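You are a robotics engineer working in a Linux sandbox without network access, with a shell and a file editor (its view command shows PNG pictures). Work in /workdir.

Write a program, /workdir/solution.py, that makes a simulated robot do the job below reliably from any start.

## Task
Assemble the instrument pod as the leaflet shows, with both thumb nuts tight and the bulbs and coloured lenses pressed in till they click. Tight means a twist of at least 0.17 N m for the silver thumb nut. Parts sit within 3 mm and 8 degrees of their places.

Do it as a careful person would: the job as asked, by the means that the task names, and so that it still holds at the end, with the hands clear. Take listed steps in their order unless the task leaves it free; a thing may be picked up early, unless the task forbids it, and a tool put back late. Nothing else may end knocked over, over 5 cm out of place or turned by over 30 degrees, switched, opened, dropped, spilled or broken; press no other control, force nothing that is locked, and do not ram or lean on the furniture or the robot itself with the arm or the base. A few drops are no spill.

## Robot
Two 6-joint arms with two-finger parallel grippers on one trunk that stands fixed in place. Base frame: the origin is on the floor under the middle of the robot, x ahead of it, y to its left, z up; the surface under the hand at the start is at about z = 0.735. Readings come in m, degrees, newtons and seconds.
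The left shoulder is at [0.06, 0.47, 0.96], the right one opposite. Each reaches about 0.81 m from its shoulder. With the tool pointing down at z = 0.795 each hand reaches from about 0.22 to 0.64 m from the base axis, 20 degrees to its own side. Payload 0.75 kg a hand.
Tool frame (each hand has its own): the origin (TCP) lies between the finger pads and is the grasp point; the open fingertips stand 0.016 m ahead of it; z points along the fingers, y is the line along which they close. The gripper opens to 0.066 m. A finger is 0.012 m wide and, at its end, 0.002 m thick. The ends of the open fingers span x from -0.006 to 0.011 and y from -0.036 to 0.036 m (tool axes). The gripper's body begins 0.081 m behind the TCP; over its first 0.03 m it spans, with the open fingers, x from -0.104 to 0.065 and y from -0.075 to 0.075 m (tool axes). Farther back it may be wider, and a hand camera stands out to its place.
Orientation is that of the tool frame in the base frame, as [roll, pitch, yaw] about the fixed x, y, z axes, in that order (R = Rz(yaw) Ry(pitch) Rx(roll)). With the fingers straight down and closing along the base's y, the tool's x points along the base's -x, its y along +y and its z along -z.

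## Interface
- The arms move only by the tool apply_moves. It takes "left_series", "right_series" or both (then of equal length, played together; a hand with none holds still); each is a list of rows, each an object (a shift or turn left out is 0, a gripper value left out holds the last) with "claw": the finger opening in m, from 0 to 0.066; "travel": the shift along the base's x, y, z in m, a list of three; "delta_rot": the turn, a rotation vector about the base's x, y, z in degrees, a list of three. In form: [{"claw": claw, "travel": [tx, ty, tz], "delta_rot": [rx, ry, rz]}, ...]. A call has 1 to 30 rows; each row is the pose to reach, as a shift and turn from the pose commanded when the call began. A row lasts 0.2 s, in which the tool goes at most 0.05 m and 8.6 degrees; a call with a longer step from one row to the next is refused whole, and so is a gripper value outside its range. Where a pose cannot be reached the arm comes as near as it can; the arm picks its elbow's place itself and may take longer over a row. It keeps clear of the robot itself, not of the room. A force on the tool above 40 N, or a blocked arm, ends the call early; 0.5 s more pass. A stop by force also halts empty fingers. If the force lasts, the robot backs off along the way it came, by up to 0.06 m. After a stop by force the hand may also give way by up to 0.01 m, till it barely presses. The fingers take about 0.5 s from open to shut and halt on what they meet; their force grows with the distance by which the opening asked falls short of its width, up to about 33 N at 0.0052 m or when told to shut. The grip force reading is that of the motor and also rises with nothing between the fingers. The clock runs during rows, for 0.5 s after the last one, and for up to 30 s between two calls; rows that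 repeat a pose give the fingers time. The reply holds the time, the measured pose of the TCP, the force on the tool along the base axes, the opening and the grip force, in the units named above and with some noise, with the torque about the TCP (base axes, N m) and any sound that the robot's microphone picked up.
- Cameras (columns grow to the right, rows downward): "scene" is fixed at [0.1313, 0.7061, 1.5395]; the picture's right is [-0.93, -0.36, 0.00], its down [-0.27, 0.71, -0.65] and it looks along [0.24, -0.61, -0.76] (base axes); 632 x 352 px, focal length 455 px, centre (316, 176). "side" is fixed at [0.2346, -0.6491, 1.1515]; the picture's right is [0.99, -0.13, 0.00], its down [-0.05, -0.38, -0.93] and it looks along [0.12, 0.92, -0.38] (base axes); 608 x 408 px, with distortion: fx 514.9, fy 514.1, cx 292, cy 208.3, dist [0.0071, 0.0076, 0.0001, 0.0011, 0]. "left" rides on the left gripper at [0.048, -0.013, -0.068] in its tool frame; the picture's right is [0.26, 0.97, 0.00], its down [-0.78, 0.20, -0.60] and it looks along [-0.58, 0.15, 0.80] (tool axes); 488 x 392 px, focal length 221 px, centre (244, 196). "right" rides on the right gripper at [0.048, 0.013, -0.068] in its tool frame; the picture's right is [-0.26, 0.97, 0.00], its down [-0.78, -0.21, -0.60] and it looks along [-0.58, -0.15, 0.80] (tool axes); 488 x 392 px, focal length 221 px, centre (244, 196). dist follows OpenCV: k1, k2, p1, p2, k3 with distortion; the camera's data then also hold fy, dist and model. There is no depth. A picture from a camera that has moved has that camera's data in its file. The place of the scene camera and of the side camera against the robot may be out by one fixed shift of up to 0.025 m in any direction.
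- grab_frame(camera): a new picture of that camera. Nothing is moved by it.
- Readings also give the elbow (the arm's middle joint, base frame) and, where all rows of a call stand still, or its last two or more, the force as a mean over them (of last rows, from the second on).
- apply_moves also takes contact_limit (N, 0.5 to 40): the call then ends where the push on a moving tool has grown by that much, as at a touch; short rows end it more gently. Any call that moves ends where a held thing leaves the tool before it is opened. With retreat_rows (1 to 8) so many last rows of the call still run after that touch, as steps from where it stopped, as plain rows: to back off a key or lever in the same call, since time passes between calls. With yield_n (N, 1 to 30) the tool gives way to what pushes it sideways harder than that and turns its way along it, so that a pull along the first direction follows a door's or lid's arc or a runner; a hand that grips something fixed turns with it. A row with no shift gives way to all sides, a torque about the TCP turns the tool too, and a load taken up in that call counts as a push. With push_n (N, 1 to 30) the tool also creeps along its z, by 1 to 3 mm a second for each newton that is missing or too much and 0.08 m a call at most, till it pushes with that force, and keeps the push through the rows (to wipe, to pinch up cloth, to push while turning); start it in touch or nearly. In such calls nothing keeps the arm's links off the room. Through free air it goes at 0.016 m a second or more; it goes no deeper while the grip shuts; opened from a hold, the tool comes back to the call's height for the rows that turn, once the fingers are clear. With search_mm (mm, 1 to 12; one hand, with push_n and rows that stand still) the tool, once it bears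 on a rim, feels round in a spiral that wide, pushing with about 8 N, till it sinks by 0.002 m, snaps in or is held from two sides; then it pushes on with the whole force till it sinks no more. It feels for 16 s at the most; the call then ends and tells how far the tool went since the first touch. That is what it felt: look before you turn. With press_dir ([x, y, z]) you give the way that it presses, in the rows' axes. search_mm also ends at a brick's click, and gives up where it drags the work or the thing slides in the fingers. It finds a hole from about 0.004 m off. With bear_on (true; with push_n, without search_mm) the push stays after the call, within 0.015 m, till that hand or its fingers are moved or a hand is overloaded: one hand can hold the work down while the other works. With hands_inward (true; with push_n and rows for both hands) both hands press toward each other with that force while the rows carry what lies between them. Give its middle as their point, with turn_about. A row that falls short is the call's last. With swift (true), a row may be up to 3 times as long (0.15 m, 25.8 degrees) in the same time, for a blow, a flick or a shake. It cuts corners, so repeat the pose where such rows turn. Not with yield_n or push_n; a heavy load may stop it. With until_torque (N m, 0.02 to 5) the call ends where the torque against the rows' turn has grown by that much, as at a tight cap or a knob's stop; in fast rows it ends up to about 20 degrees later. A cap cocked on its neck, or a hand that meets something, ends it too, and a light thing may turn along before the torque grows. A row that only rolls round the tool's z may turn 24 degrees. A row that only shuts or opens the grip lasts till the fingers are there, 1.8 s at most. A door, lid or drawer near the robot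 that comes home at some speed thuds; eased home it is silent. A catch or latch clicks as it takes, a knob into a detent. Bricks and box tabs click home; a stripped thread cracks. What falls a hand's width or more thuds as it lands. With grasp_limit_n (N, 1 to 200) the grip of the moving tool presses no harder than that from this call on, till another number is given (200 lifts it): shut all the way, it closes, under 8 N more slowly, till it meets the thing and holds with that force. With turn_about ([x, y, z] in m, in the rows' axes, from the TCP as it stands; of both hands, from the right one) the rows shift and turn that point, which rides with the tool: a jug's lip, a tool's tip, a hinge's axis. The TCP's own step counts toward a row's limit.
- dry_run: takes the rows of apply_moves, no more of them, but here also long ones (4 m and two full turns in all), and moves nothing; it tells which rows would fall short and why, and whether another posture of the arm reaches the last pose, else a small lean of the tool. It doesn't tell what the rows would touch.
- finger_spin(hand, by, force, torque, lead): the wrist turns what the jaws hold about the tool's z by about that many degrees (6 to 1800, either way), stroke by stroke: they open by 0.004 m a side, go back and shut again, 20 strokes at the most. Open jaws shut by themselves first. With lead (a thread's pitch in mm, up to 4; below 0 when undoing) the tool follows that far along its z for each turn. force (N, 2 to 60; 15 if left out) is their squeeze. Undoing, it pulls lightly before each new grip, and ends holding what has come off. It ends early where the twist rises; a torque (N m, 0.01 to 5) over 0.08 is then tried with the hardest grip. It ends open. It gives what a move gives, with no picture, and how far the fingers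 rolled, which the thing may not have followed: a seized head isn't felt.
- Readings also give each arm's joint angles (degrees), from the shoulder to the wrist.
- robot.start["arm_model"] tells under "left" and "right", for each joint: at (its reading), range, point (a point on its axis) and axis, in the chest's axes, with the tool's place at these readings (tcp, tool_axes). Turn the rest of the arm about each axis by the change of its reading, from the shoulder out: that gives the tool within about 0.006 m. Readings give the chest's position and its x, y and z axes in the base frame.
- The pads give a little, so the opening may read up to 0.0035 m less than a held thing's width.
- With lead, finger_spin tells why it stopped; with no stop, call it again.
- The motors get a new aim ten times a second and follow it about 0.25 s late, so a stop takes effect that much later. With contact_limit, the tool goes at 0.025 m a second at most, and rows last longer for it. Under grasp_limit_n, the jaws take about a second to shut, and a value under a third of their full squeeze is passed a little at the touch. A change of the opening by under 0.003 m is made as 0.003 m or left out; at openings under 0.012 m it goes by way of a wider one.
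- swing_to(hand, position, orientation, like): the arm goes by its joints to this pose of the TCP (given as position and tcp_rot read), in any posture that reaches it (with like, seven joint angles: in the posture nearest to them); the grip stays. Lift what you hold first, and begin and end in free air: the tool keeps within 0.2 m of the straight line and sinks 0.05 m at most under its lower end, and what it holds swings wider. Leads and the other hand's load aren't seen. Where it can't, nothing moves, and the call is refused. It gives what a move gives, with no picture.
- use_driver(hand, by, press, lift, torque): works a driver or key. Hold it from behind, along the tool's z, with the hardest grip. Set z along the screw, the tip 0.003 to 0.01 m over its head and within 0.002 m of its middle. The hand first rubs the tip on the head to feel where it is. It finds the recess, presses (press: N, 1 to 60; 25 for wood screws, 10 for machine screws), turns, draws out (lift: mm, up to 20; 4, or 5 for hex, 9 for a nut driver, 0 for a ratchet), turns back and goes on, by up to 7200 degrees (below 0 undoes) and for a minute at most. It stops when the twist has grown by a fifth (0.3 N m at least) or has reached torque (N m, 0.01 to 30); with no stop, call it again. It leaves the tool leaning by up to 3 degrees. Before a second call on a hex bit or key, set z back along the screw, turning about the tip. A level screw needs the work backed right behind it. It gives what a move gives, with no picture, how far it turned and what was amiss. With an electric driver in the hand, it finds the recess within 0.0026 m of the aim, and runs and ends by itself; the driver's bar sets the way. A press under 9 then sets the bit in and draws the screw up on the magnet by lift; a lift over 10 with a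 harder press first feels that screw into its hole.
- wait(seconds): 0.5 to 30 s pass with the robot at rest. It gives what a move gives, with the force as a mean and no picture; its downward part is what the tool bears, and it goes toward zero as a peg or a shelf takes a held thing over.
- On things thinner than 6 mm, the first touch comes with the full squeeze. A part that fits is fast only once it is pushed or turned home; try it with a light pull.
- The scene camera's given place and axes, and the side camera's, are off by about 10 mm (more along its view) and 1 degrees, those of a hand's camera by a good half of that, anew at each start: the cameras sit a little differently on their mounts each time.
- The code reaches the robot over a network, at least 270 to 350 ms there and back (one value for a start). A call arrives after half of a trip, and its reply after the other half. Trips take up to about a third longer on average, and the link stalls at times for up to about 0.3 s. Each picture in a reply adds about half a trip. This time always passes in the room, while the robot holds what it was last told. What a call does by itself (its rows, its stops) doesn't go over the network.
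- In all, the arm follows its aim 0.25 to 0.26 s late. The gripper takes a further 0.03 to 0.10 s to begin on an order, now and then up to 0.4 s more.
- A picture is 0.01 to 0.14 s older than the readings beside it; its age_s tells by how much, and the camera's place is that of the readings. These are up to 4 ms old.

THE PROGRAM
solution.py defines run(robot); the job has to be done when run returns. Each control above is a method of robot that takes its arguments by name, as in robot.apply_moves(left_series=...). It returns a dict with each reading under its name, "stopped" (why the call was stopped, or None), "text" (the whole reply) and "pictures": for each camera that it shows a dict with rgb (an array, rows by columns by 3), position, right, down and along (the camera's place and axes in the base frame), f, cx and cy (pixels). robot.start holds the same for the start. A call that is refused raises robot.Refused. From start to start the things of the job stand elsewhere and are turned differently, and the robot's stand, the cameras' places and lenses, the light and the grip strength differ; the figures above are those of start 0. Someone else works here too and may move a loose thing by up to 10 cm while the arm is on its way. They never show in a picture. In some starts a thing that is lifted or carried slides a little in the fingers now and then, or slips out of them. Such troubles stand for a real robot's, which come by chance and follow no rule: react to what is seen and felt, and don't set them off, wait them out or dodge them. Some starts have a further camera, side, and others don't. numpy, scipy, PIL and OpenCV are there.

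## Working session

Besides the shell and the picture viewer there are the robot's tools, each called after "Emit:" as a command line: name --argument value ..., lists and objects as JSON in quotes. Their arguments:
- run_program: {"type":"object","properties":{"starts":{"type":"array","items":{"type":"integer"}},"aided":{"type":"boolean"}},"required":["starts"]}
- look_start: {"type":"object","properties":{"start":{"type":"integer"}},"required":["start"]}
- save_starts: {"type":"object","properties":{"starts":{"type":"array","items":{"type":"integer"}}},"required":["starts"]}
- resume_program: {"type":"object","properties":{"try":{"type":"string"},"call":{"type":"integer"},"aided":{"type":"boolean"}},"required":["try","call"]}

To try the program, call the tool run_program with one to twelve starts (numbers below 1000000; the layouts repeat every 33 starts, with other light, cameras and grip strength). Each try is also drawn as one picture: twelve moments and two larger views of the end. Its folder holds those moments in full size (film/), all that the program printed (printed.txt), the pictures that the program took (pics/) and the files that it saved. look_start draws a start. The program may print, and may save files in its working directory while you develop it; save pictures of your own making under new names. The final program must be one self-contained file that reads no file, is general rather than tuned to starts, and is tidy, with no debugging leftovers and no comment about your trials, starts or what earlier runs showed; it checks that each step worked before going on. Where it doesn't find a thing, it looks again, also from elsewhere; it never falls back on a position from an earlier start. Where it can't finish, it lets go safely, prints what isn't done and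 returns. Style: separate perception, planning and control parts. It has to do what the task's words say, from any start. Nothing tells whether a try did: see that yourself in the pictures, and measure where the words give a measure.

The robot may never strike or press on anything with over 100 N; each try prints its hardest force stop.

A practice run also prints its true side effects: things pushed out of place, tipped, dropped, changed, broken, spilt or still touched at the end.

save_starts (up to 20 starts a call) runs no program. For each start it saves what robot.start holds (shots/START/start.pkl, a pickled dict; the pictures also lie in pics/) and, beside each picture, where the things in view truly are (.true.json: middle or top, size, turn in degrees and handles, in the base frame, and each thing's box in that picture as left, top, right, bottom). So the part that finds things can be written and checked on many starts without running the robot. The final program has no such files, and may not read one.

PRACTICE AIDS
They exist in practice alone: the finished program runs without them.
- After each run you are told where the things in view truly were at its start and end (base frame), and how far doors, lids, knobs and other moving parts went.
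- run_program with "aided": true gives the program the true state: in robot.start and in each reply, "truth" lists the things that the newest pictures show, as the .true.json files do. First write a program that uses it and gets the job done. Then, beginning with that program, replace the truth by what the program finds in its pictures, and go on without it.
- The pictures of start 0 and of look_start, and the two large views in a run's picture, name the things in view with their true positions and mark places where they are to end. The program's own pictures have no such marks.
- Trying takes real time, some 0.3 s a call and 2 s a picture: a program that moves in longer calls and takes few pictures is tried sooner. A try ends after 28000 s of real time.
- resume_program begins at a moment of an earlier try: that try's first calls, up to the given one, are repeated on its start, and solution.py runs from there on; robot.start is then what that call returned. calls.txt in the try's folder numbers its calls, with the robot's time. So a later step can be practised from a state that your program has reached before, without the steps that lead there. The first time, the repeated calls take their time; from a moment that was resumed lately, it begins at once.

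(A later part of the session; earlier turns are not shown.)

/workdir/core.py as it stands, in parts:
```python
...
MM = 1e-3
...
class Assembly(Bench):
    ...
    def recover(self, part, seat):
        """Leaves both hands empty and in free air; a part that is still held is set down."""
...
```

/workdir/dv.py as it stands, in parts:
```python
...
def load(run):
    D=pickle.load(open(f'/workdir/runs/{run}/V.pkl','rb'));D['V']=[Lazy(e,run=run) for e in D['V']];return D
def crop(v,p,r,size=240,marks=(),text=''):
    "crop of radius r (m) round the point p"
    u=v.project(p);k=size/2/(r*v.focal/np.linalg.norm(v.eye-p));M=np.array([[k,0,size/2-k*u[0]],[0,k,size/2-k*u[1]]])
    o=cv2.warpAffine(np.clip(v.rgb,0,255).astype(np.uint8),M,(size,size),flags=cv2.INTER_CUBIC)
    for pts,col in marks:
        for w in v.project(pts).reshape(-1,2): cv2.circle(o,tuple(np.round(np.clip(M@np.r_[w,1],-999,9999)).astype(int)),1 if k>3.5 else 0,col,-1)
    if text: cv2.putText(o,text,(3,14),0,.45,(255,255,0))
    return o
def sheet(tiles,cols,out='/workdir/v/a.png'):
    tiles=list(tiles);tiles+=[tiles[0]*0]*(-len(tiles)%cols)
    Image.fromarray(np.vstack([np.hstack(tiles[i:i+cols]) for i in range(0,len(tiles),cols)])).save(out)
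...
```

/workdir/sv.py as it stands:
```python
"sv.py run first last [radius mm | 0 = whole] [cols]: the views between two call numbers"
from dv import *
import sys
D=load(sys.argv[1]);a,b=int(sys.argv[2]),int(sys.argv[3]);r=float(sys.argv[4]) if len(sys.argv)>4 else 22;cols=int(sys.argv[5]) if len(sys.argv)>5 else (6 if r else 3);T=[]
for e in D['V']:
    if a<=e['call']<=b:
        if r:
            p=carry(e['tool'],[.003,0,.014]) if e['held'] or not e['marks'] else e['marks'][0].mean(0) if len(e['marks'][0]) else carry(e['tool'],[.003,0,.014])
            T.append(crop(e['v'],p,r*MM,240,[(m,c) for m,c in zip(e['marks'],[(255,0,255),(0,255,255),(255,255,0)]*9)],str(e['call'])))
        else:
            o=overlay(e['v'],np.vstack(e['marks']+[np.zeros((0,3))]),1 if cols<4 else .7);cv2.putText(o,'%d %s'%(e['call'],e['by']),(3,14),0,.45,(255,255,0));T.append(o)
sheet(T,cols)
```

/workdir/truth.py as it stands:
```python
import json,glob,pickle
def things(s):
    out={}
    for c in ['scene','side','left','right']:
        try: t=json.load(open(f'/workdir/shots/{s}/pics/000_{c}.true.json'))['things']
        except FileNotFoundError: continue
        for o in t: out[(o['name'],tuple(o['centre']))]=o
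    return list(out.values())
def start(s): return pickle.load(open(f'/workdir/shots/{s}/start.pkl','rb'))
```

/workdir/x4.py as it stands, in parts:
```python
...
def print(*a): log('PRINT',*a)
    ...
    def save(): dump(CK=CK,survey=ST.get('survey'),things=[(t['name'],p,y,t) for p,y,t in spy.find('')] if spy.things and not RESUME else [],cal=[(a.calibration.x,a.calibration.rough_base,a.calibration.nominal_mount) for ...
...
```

```bash
cd /workdir; cut -c1-230 runs/016_start4/log.txt | sed -n 4,112p
```

```text
[54 66s] stock fasci[117 0 14] t0 speed[89 199 18] t1 fuel [190 182 8] t0 bulb[-63 154 6] t89 bulb[-92 276 6] t89 bulb[-168 140 -4] t90 thumb[114 -186 11] t34 thumb[103 -258 10] t117 green[-103 -165 6] t90 blue [-59 -328 -4] t90 r
[54 66s] CK 3
[54 66s] SEAT speedometer (0, 45, 3)
[59 93s]   inspect speedometer left [88 198 18] 0.89/t1 0.89/t1 0.84/t1u 0.84/t1u 0.84/t1u views 2
[59 93s] PICK speedometer left final 1/0 cost 0.0 open 61/61
[63 99s]   pick score 0.83 [0.3 -0.1 -1.3 -0.2 0.8 -1.3]
[64 102s]   settle [-0.9 -0.2 0.7 0.1 0.2 0.1]
[69 110s]   FAILED in fit the speedometer is not held as it should be
[69 110s] PRINT Trying again: the speedometer is not held as it should be
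[69 110s] SEAT speedometer (0, 45, 3)
[74 116s]   inspect speedometer left [89 197 17] 0.90/t1 0.90/t1 0.85/t1u 0.85/t1u 0.85/t1u views 2
[74 116s] PICK speedometer left final 1/0 cost 0.0 open 61/61
[78 122s]   pick score 0.82 [0.3 -0.3 -1.1 0.2 1.2 -0.9]
[79 125s]   settle [0.1 -0.2 1.1 -0.1 -0.0 -0.1]
[84 132s]   FAILED in fit the speedometer is not held as it should be
[84 132s] GAVE UP 3 the speedometer is not held as it should be
[84 132s] CK 4
[84 132s] SEAT fuel gauge (0, -53, 3)
[89 139s]   inspect fuel gauge left [191 181 7] 0.92/t0 0.92/t0 0.87/t0u 0.87/t0u 0.64/t91 views 2
[89 139s] PICK fuel gauge left final -15/-15 cost 0.6 open 43/43
[95 149s]   pick score 0.87 [0.4 0.3 -1.2 -1.9 0.8 3.4]
[96 152s]   settle [0.3 -0.6 0.5 0.2 -0.1 -0.2]
[101 159s]   FAILED in fit the fuel gauge is not held as it should be
[101 159s] PRINT Trying again: the fuel gauge is not held as it should be
[101 159s] SEAT fuel gauge (0, -53, 3)
[106 166s]   inspect fuel gauge left [193 177 7] 0.94/t0 0.94/t0 0.89/t0u 0.89/t0u 0.60/t91 views 2
[106 166s] PICK fuel gauge left final -30/-30 cost 0.6 open 43/43
[113 177s]   pick score 0.88 [-0.9 1.1 -0.7 -1.4 0.5 0.8]
[114 180s]   settle [0.6 -0.4 0.8 0.3 -0.4 -0.1]
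[119 188s]   FAILED in fit the fuel gauge is not held as it should be
[119 188s] GAVE UP 4 the fuel gauge is not held as it should be
[119 188s] CK 5
[119 188s] SEAT fascia (0, 0, 17.3)
[124 194s]   inspect fascia left [117 -0 14] 0.86/t0 0.86/t0 0.81/t0u 0.81/t0u 0.34/t0 views 2
[124 194s] PICK fascia left final -38/-38 cost 1.2 open 32/32
[129 202s]   pick score 0.82 [0.2 1.0 -0.2 0.2 0.1 0.1]
[131 206s]   settle [1.0 0.8 0.5 -0.1 -0.2 0.1]
[133 208s]   held 0.66/134 [1.2 -0.1 -0.3 -0.0 -0.2 -0.0] open 21.1
[135 211s]   held 0.56/114 [-0.1 -0.1 0.1 -0.0 0.2 -0.0] open 21.1
[137 213s]   pod 0.00/0 [0.0 0.0 0.0 0.0 0.0 0.0]
[141 218s]   pod 1.00/69 [3.4 0.1 -0.2 -0.0 -0.1 2.9]
[145 224s]   pod 0.00/0 [0.0 0.0 0.0 0.0 0.0 0.0]
[149 229s]   pod 1.00/64 [6.6 -0.6 0.1 -0.0 -0.1 5.8]
[153 235s]   pod 0.00/0 [0.0 0.0 0.0 0.0 0.0 0.0]
[157 240s]   pod 0.98/64 [0.2 -0.0 -0.1 -0.0 -0.1 -0.0]
[160 251s]   FAILED in fit the fascia could not be brought to the pod
[160 251s] PRINT Trying again: the fascia could not be brought to the pod
[160 251s] SEAT fascia (0, 0, 17.3)
[164 255s]   inspect fascia left [-37 25 30] 0.83/t1 0.80/t0u 0.80/t0u 0.28/t2 0.27/t1u views 2
[164 255s] PICK fascia left final -7/-7 cost 0.2 open 32/32
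[168 260s]   pick score 0.76 [-0.9 0.8 0.7 0.4 0.0 0.2]
[169 264s]   settle [0.2 0.3 1.3 0.0 -0.2 -0.2]
[171 265s]   held 0.67/133 [-0.2 0.4 -0.1 0.1 -0.3 0.0] open 21.1
[173 268s]   held 0.66/131 [0.0 0.1 0.1 -0.1 0.2 0.1] open 21.1
[178 274s]   pod 0.00/0 [-0.0 0.0 0.0 0.0 0.0 0.0]
[181 279s]   pod 1.00/42 [4.0 -0.9 -0.2 0.0 -0.1 3.1]
[184 283s]   pod 0.00/0 [0.0 0.0 0.0 0.0 0.0 0.0]
[187 287s]   pod 0.37/13 [-4.0 -15.8 -0.1 -0.0 0.0 6.4]
[189 290s]   pod 0.12/13 [12.0 7.5 0.2 -0.0 -0.0 2.4]
[192 294s]   pod 0.47/22 [15.3 -7.9 -0.2 -0.1 -0.0 12.0]
[195 303s]   FAILED in fit the pod was not found
[195 303s] GAVE UP 5 the pod was not found
[195 303s] CK 6
[195 303s] SEAT thumb nut (0, 95, 35.7)
[195 303s]   FAILED in plan no way was found to bring the thumb nut to its place
[205 335s]   inspect thumb nut right [116 -186 9] 0.59/t145u 0.57/t43u 0.56/t89 0.54/t91 0.54/t89 views 3
[205 335s]   FAILED in plan no way was found to bring the thumb nut to its place
[205 335s]   FAILED in fit no way was found to bring the thumb nut to its place
[205 335s] PRINT Trying again: no way was found to bring the thumb nut to its place
[205 335s] SEAT thumb nut (0, 95, 35.7)
[205 335s]   FAILED in plan no way was found to bring the thumb nut to its place
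[214 378s]   inspect thumb nut right [116 -185 8] 0.61/t144u 0.60/t145u 0.58/t91 0.55/t90 0.52/t91 views 3
[214 378s]   FAILED in plan no way was found to bring the thumb nut to its place
[214 378s]   FAILED in fit no way was found to bring the thumb nut to its place
[214 378s] GAVE UP 6 no way was found to bring the thumb nut to its place
[214 378s] CK 7
[214 378s] SEAT thumb nut (0, -95, 35.7)
[223 420s]   inspect thumb nut right [116 -186 9] 0.63/t143u 0.61/t145u 0.58/t90 0.55/t143u 0.52/t90 views 3
[223 420s] PICK thumb nut right relay -23/30 cost 3.8 open 37/37
[231 462s]   pick score 0.74 [-1.9 -0.1 -4.3 6.3 -7.8 8.7]
[232 465s]   settle [-0.5 -0.3 -0.7 -0.1 0.0 0.1]
[234 467s]   held 0.77/69 [-2.9 0.0 1.6 2.2 32.5 -0.8] open 23.8
[236 470s]   held 0.68/61 [0.3 -0.0 -0.7 -0.4 -0.5 -0.7] open 23.8
[242 480s]   held 0.70/63 [-0.4 -0.1 1.4 1.7 12.4 0.9] open 23.8
[258 537s]   inspect thumb nut right [64 -241 7] 0.61/t91 0.61/t92 0.57/t91 0.55/t91 0.54/t131u views 3
[258 537s] PICK thumb nut right relay 2/0 cost 3.6 open 37/37
[263 574s]   pick score 0.58 [-0.6 0.0 -0.7 -0.4 0.1 -3.5]
[264 577s]   settle [-1.1 -0.9 -0.9 -0.1 0.3 0.1]
[266 578s]   held 0.44/50 [0.3 -0.4 0.5 -0.3 2.0 0.2] open 23.6
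[268 582s]   held 0.41/46 [-0.4 -0.1 0.6 -0.2 0.4 -0.2] open 23.6
[270 583s]   held 0.40/44 [0.5 -0.3 -0.4 -0.1 1.4 2.4] open 23.6
[283 623s]   inspect thumb nut right [49 -233 5] 0.82/t1 0.58/t91 0.56/t90 0.55/t90 0.54/t90 views 3
[283 623s] PICK thumb nut right final 1/0 cost 0.0 open 37/37
[287 629s]   pick score 0.89 [0.3 0.4 -0.7 -0.4 -1.0 5.1]
[288 632s]   settle [0.0 0.3 0.9 0.1 0.1 -0.1]
[290 633s]   held 0.74/74 [-0.9 0.5 0.5 0.2 -2.1 0.3] open 23.6
[292 636s]   held 0.68/69 [0.0 -0.2 -0.2 0.4 -0.2 -0.1] open 23.6
[295 641s]   pod 0.96/251 [0.4 -0.5 0.5 -0.1 0.3 0.1]
[297 644s]   held 0.76/77 [0.2 0.0 -0.1 -0.8 0.4 0.2] open 23.6
[297 644s]   pod 0.96/245 [-0.7 -0.7 -0.3 -0.2 0.3 0.1]
[298 646s]   settle [0.4 0.3 0.5 0.1 0.0 -0.0]
[300 650s]   push 3 [-0.3 0.7 1.0 0.1 -0.0 0.1] [-0 -0 0]
[300 650s]   height 11.3
[301 650s]   truth nut [0 -95 55] t2 y26; pod [-6 12] 3
[302 651s]   push 1 [-0.6 -0.2 -0.1 -0.0 0.2 -0.0] [-0 -1 -1]
[303 718s]    > finger_spin None fingers rolled: 352.0 | strokes: 4
[304 787s]    > finger_spin None fingers rolled: 3.0 | strokes: 3
[305 818s]    > finger_spin the force on the tool changed by as much as was asked; the commanded pose is now the measured one stopped: the force on the tool changed by as much as was asked; the commanded pose is now the measured o
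[306 872s]    > finger_spin the grip shut on nothing fingers rolled: 1.0 | strokes: 1 | stopped: the grip shut on nothing
```

```bash
cd /workdir && cat > a.py <<'E'
from dv import *
D=load('016_start4')
for i in (64,79,96,114): print(i,D['calls'][i][0],D['calls'][i][2]['left_gripper_width'])
for r in('016_start4','016_start1'):
  D=load(r)
  for i,(k,kw,c) in enumerate(D['calls']):
    if k=='finger_spin':
        h=kw['hand'];print(r,i,c['t'],c[h+'_position'],c[h+'_tcp_rot'],c[h+'_gripper_width'],c[h+'_ft_torque'],c[h+'_ft_force'],'%.0f'%c[h+'_joint angles'][-1],[l for l in c['text'].split('\n') if l and not l.startswith(('left_','right_','chest','t:'))])
        if D['calls'][i-1][0]!=k: c=D['calls'][i-1][2];print('   before',c['t'],c[h+'_position'],c[h+'_tcp_rot'],c[h+'_joint angles'])
E
python3 a.py | cut -c1-330; cut -c1-200 runs/016_start1/log.txt | grep -n -E "SEAT|PICK|FAILED|truth|height|>|pod " | cut -d: -f2- | sed -n 1,60p
```

```text
64 apply_moves 0.0555
79 apply_moves 0.0553
96 apply_moves 0.0363
114 apply_moves 0.0369
016_start4 302 717.5 [0.4137, -0.0713, 0.7917] [-176.5, 0.0, 63.4] 0.0659 [0.04, -0.04, 0.09] [-0.1, -1.3, -0.4] 162 ['fingers rolled: 352.0', 'strokes: 4']
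   before 651.4 [0.4134, -0.0734, 0.8152] [-178.7, 3.0, 11.9] [47.3, 46.2, 0.0, 65.3, 2.9, 70.1, -145.6]
016_start4 303 787.4 [0.4133, -0.0715, 0.767] [-175.8, 0.9, 54.7] 0.0659 [-0.02, 0.11, 0.11] [3.8, 2.6, 2.9] 170 ['fingers rolled: 3.0', 'strokes: 3']
016_start4 304 817.8 [0.4141, -0.0712, 0.7667] [-175.3, 1.7, 49.4] 0.0636 [0.05, 0.11, 0.02] [3.9, 3.6, 0.6] 175 ['stopped: the force on the tool changed by as much as was asked; the commanded pose is now the measured one', 'fingers rolled: 0.0', 'strokes: 0']
016_start4 305 872.5 [0.4145, -0.0731, 0.7672] [-174.7, 1.7, 65.4] 0.0439 [0.13, 0.09, 0.11] [-4.1, -5.5, 3.8] 159 ['fingers rolled: 1.0', 'strokes: 1', 'stopped: the grip shut on nothing']
016_start4 306 874.9 [0.4149, -0.0727, 0.7674] [-174.7, 2.0, 65.4] 0.0435 [-0.05, -0.12, 0.01] [-3.5, -3.5, 4.7] 159 ['fingers rolled: 0.0', 'strokes: 0', 'stopped: the jaws are shut, and hold nothing']
016_start4 307 899.4 [0.4175, -0.0692, 0.7747] [-174.5, 2.8, 49.2] 0.0659 [0.16, 0.02, -0.04] [0.7, 3.3, 1.1] 175 ['stopped: the force on the tool changed by as much as was asked; the commanded pose is now the measured one', 'fingers rolled: 0.0', 'strokes: 0']
016_start1 230 468.4 [0.3676, 0.0601, 0.7895] [-178.6, 0.4, -49.0] 0.0655 [0.04, 0.05, 0.14] [1.2, -0.8, -0.4] -175 ['fingers rolled: 212.0', 'strokes: 4']
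   before 408.9 [0.3669, 0.0618, 0.8117] [179.4, 0.0, -178.6] [53.2, 41.6, 0.0, 74.8, -0.3, 64.1, 54.7]
016_start1 231 495.9 [0.3651, 0.0618, 0.7872] [-178.1, 0.4, -28.4] 0.0203 [0.03, 0.04, 0.16] [1.0, -1.2, -0.5] -154 ['fingers rolled: 34.0', 'strokes: 3', 'stopped: the arm has no room for the strokes']
016_start1 232 565.5 [0.3654, 0.0597, 0.788] [-178.0, 0.6, -49.8] 0.0654 [-0.27, 0.14, 0.01] [3.1, -4.0, -0.1] -175 ['stopped: the force on the tool changed by as much as was asked; the commanded pose is now the measured one', 'fingers rolled: 139.0', 'strokes: 2']
016_start1 233 634.3 [0.3709, 0.056, 0.7773] [-177.2, 1.4, -39.2] 0.0 [0.02, 0.03, 0.01] [0.0, 0.1, 0.7] -164 ['fingers rolled: 60.0', 'strokes: 1', 'stopped: the grip shut on nothing']
016_start1 234 636.6 [0.3708, 0.0561, 0.7771] [-177.2, 1.5, -39.2] 0.0 [0.06, 0.02, -0.01] [-0.3, -0.7, 1.0] -164 ['fingers rolled: 0.0', 'strokes: 0', 'stopped: the jaws are shut, and hold nothing']
016_start1 235 639.0 [0.3707, 0.0562, 0.7769] [-177.2, 1.5, -39.2] 0.0 [0.02, 0.02, -0.02] [-0.1, 0.1, 1.4] -164 ['fingers rolled: 0.0', 'strokes: 0', 'stopped: the jaws are shut, and hold nothing']
016_start1 269 756.2 [0.3482, -0.0994, 0.7907] [-175.9, 0.5, 56.7] 0.066 [-0.08, 0.01, 0.11] [0.2, -0.6, 0.6] 171 ['fingers rolled: 180.0', 'strokes: 5']
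   before 686.3 [0.3476, -0.1016, 0.8158] [178.4, -3.2, 178.2] [50.5, 33.9, 0.0, 88.6, 4.1, 58.4, 50.2]
016_start1 270 834.1 [0.3479, -0.0964, 0.7772] [-177.3, -3.7, 122.4] 0.0655 [0.06, -0.08, 0.01] [-1.5, -1.9, 3.3] 105 ['fingers rolled: 48.0', 'strokes: 5']
016_start1 271 872.5 [0.3488, -0.0946, 0.7805] [180.0, -5.8, 170.5] 0.0658 [0.05, -0.1, 0.02] [-1.4, -2.7, 0.0] 56 ['stopped: the force on the tool changed by as much as was asked; the commanded pose is now the measured one', 'fingers rolled: 50.0', 'strokes: 1']
016_start1 272 876.5 [0.3477, -0.094, 0.7817] [180.0, -5.8, 170.7] 0.0 [0.01, -0.09, -0.01] [-1.9, -2.5, 0.7] 56 ['fingers rolled: 0.0', 'strokes: 0', 'stopped: the grip shut on nothing']
016_start1 273 878.8 [0.3478, -0.094, 0.7818] [180.0, -5.8, 170.7] 0.0 [0.0, -0.1, -0.02] [-2.7, -1.9, -0.3] 56 ['fingers rolled: 0.0', 'strokes: 0', 'stopped: the jaws are shut, and hold nothing']
016_start1 274 881.1 [0.3479, -0.0939, 0.7819] [180.0, -5.8, 170.7] 0.0 [0.01, -0.05, -0.01] [-1.7, -1.1, -0.7] 56 ['fingers rolled: 0.0', 'strokes: 0', 'stopped: the jaws are shut, and hold nothing']
[54 67s]   pod 0.73/844 [-0.1 1.0 0.1 0.5 0.0 0.1]
[54 67s] SEAT speedometer (0, 45, 3)
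[59 94s] PICK speedometer left final -14/-15 cost 0.1 open 61/61
[71 114s]   FAILED in fit the speedometer is not held as it should be
[71 114s] SEAT speedometer (0, 45, 3)
[75 119s] PICK speedometer left final -15/-15 cost 0.1 open 61/61
[85 136s]   FAILED in fit the speedometer is not held as it should be
[85 136s] SEAT fuel gauge (0, -53, 3)
[89 140s] PICK fuel gauge left final 31/30 cost 0.6 open 43/43
[99 157s]   FAILED in fit the fuel gauge is not held as it should be
[99 157s] SEAT fuel gauge (0, -53, 3)
[103 161s] PICK fuel gauge left final 31/30 cost 0.6 open 43/43
[113 179s]   FAILED in fit the fuel gauge is not held as it should be
[113 179s] SEAT fascia (0, 0, 17.3)
[118 186s] PICK fascia right final -15/-15 cost 0.3 open 32/32
[129 201s]   pod 0.00/0 [0.0 -0.0 0.0 0.0 0.0 0.0]
[132 205s]   pod 0.17/1 [-1.2 -1.0 -0.0 0.0 -0.0 -0.6]
[134 208s]   pod 0.30/13 [1.4 12.2 -0.2 0.0 0.0 -8.8]
[137 212s]   pod 0.25/11 [6.6 8.7 -0.7 0.1 0.0 -7.9]
[140 222s]   FAILED in fit the pod was not found
[140 222s] PRINT Trying again: the pod was not found
[140 222s] SEAT fascia (0, 0, 17.3)
[144 227s] PICK fascia right final 13/0 cost 0.0 open 32/32
[160 251s]   pod 0.00/0 [0.0 -0.0 0.0 0.0 0.0 0.0]
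[163 255s]   pod 0.14/4 [2.0 1.9 0.0 -0.0 0.0 1.8]
[165 258s]   pod 0.14/4 [2.0 1.9 0.0 -0.0 0.0 1.8]
[168 262s]   pod 0.18/11 [9.4 -6.2 -0.1 0.0 0.0 -1.3]
[170 270s]    > apply_moves None heard: thud
[171 271s]   FAILED in fit the pod was not found
[171 271s] GAVE UP 5 the pod was not found
[171 271s] SEAT thumb nut (0, 95, 35.7)
[171 271s]   FAILED in plan no way was found to bring the thumb nut to its place
[180 302s] PICK thumb nut right relay -23/-22 cost 2.9 open 37/37
[206 371s] PICK thumb nut left final 1/0 cost 0.6 open 37/37
[221 395s]   pod 0.93/198 [0.1 -0.8 -0.0 0.2 -0.3 -0.1]
[223 398s]   pod 0.93/189 [-1.0 1.2 -0.4 0.3 -0.2 0.0]
[228 407s]   height 11.5
[229 407s]   truth nut [0 94 56] t3 y11; pod [0 1] 0
[231 468s]    > finger_spin None fingers rolled: 212.0 | strokes: 4
[232 496s]    > finger_spin the arm has no room for the strokes fingers rolled: 34.0 | strokes: 3 | stopped: the arm has no room for the strokes
[233 566s]    > finger_spin the force on the tool changed by as much as was asked; the commanded pose is now the measured one stopped: the force on the tool changed by as much as was asked; the comman
[234 634s]    > finger_spin the grip shut on nothing fingers rolled: 60.0 | strokes: 1 | stopped: the grip shut on nothing
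[235 637s]    > finger_spin the jaws are shut, and hold nothing fingers rolled: 0.0 | strokes: 0 | stopped: the jaws are shut, and hold nothing
[236 639s]    > finger_spin the jaws are shut, and hold nothing fingers rolled: 0.0 | strokes: 0 | stopped: the jaws are shut, and hold nothing
[242 648s]   pod 0.21/36 [4.5 -0.3 -0.4 -0.0 0.0 8.8]
[242 648s]   truth nut [-0 95 49] t0 y-76; pod [-16 21] -2
[242 648s] SEAT thumb nut (0, -95, 35.7)
[247 655s] PICK thumb nut right final -0/0 cost 0.0 open 37/37
[258 672s]   pod 0.16/34 [1.2 -1.7 -0.4 -0.0 -0.0 -3.9]
[260 674s]   pod 0.95/260 [2.1 -1.0 1.1 0.0 -0.0 -2.0]
[262 676s]   pod 0.91/181 [-1.1 -0.3 1.0 -0.1 -0.2 0.2]
[264 678s]   pod 0.90/177 [-0.1 0.3 0.8 -0.1 -0.2 -0.1]
[267 685s]   height 11.0
[268 685s]   truth nut [-0 95 49] t0 y-76; nut [1 -94 55] t1 y-49; pod [-16 21] -2
[270 756s]    > finger_spin None fingers rolled: 180.0 | strokes: 5
[271 834s]    > finger_spin None fingers rolled: 48.0 | strokes: 5
[272 872s]    > finger_spin the force on the tool changed by as much as was asked; the commanded pose is now the measured one stopped: the force on the tool changed by as much as was asked; the comman
[273 876s]    > finger_spin the grip shut on nothing fingers rolled: 0.0 | strokes: 0 | stopped: the grip shut on nothing
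[274 879s]    > finger_spin the jaws are shut, and hold nothing fingers rolled: 0.0 | strokes: 0 | stopped: the jaws are shut, and hold nothing
[275 881s]    > finger_spin the jaws are shut, and hold nothing fingers rolled: 0.0 | strokes: 0 | stopped: the jaws are shut, and hold nothing
```

View /workdir/runs/016_start1/film.png

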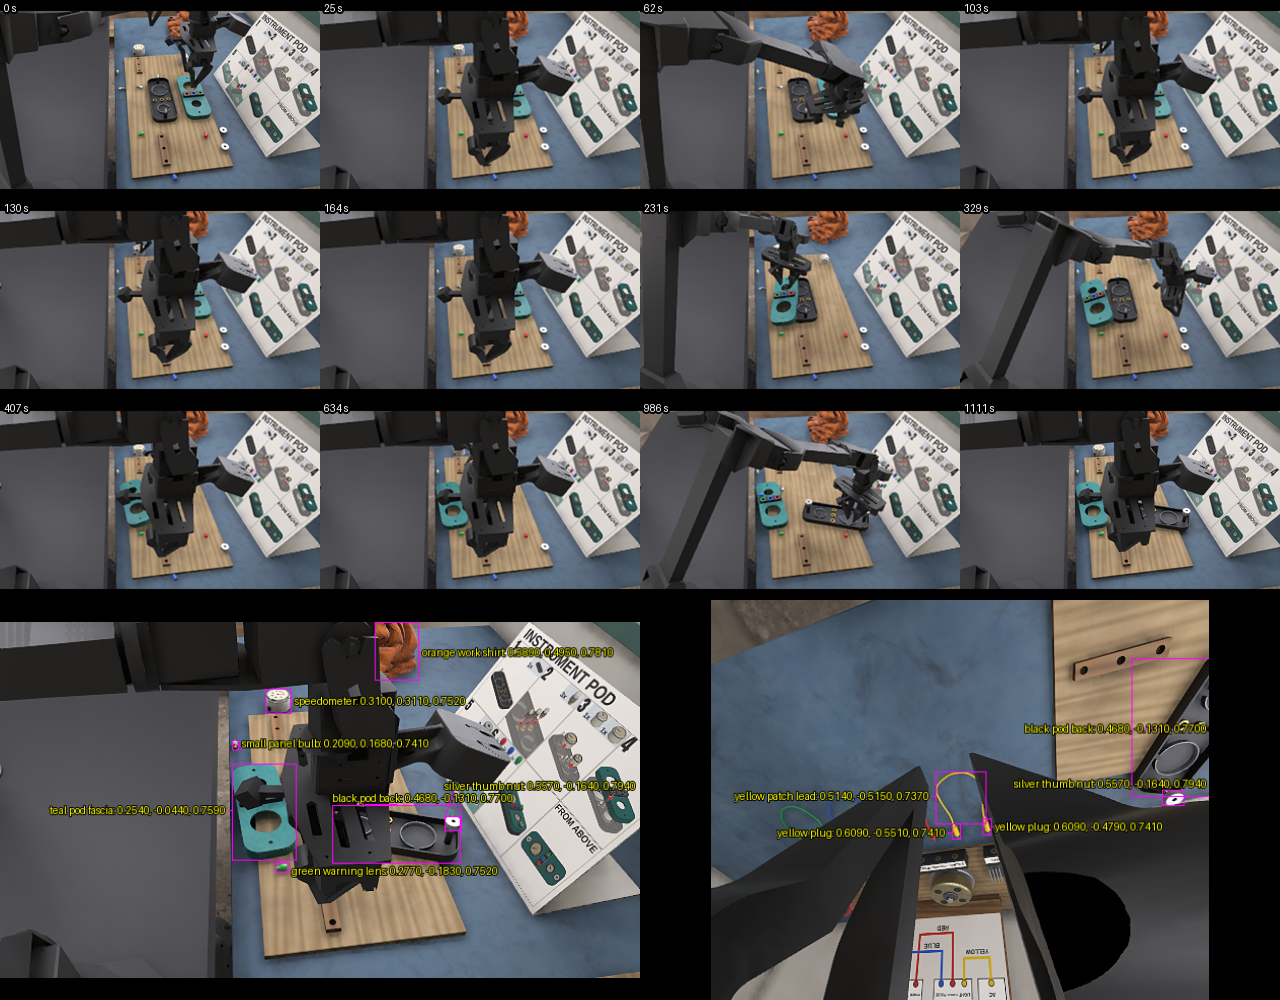

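```bash
cd /workdir
cat > a.py <<'E'
from dv import *
D=load('016_start4');T=[]
W=None
for e in D['V']:
    if 195<=e['call']<=290 and e['marks'] and len(e['marks'][0]): T.append(crop(e['v'],e['marks'][0].mean(0),22*MM,160,[(e['marks'][0],(255,0,255))],str(e['call'])))
sheet(T,8)
print([t for t in [c[2] for c in D['calls'][309:330] if c[2].get('truth')][0]['truth'] if 'nut' in t['name']][:1])
E
python3 a.py
```

```text
[{'name': 'silver thumb nut', 'centre': [0.403, -0.065, 0.797], 'size': [0.025, 0.025, 0.013], 'yaw': -112.0, 'tilt': 4, 'foot_top_z': [0.79, 0.805]}]
```

View /workdir/v/a.png

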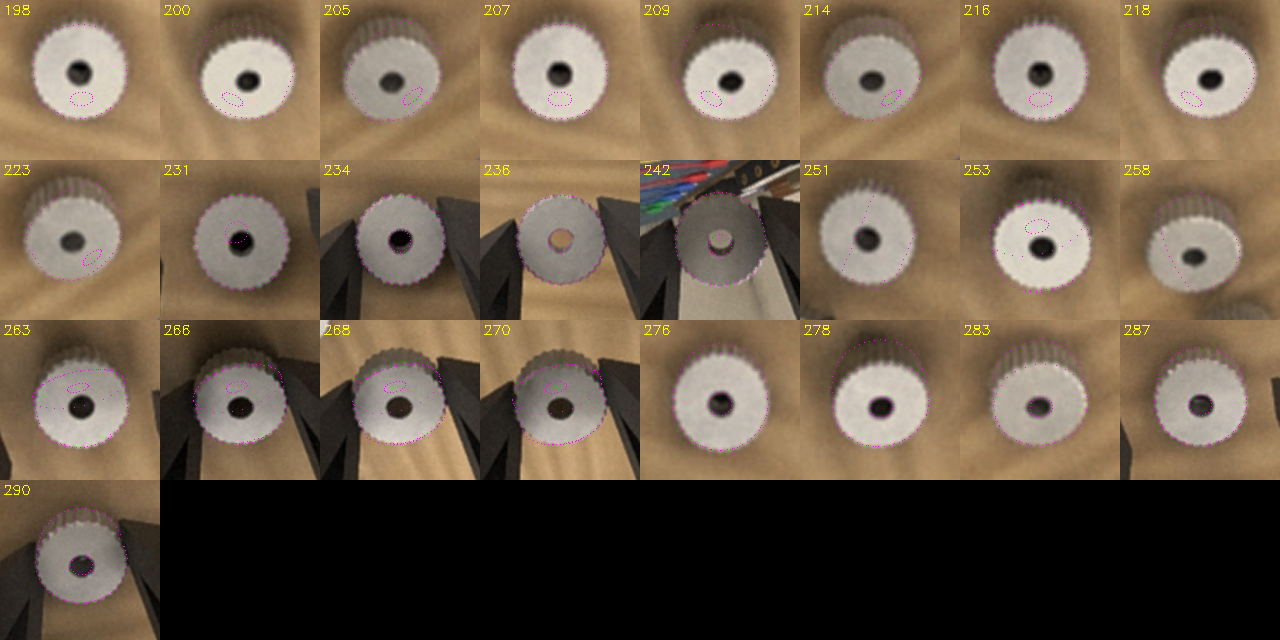

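```bash
cd /workdir && python3 sv.py 016_start4 133 150 0 3 && python3 - <<'E'
from PIL import Image
i=Image.open('/workdir/v/a.png');i.resize((i.width*3//4,i.height*3//4)).save('/workdir/v/a.png')
E
cat > a.py <<'E'
from dv import *
import truth
out=[]
for s in range(33):
    p=[t for t in truth.things(s) if 'pod back' in t['name']][0]['centre']
    out.append('%d:%.0f,%.0f %.0f/%.0f'%(s,p[0]/MM,p[1]/MM,*[np.hypot(p[0]-.06,p[1]+k*.095-k*.47)/MM for k in(1,-1)]))
print(*out,sep=' | ')
E
python3 a.py
```

```text
0:393,125 416/601 | 1:365,-30 507/460 | 2:465,-30 573/532 | 3:415,-80 577/462 | 4:415,20 502/531 | 5:475,182 458/695 | 6:357,-16 491/466 | 7:368,108 408/573 | 8:365,120 398/581 | 9:415,-80 577/462 | 10:415,94 453/588 | 11:413,145 421/628 | 12:363,17 469/495 | 13:415,20 502/531 | 14:482,-53 601/531 | 15:423,-63 569/479 | 16:420,15 509/531 | 17:414,128 432/615 | 18:365,70 431/539 | 19:410,-34 538/489 | 20:435,33 508/554 | 21:403,-86 575/449 | 22:415,20 502/531 | 23:409,26 494/532 | 24:308,86 381/523 | 25:372,164 377/623 | 26:407,41 482/542 | 27:363,-21 499/466 | 28:317,-32 481/429 | 29:365,70 431/539 | 30:418,60 477/563 | 31:415,20 502/531 | 32:415,20 502/531
```

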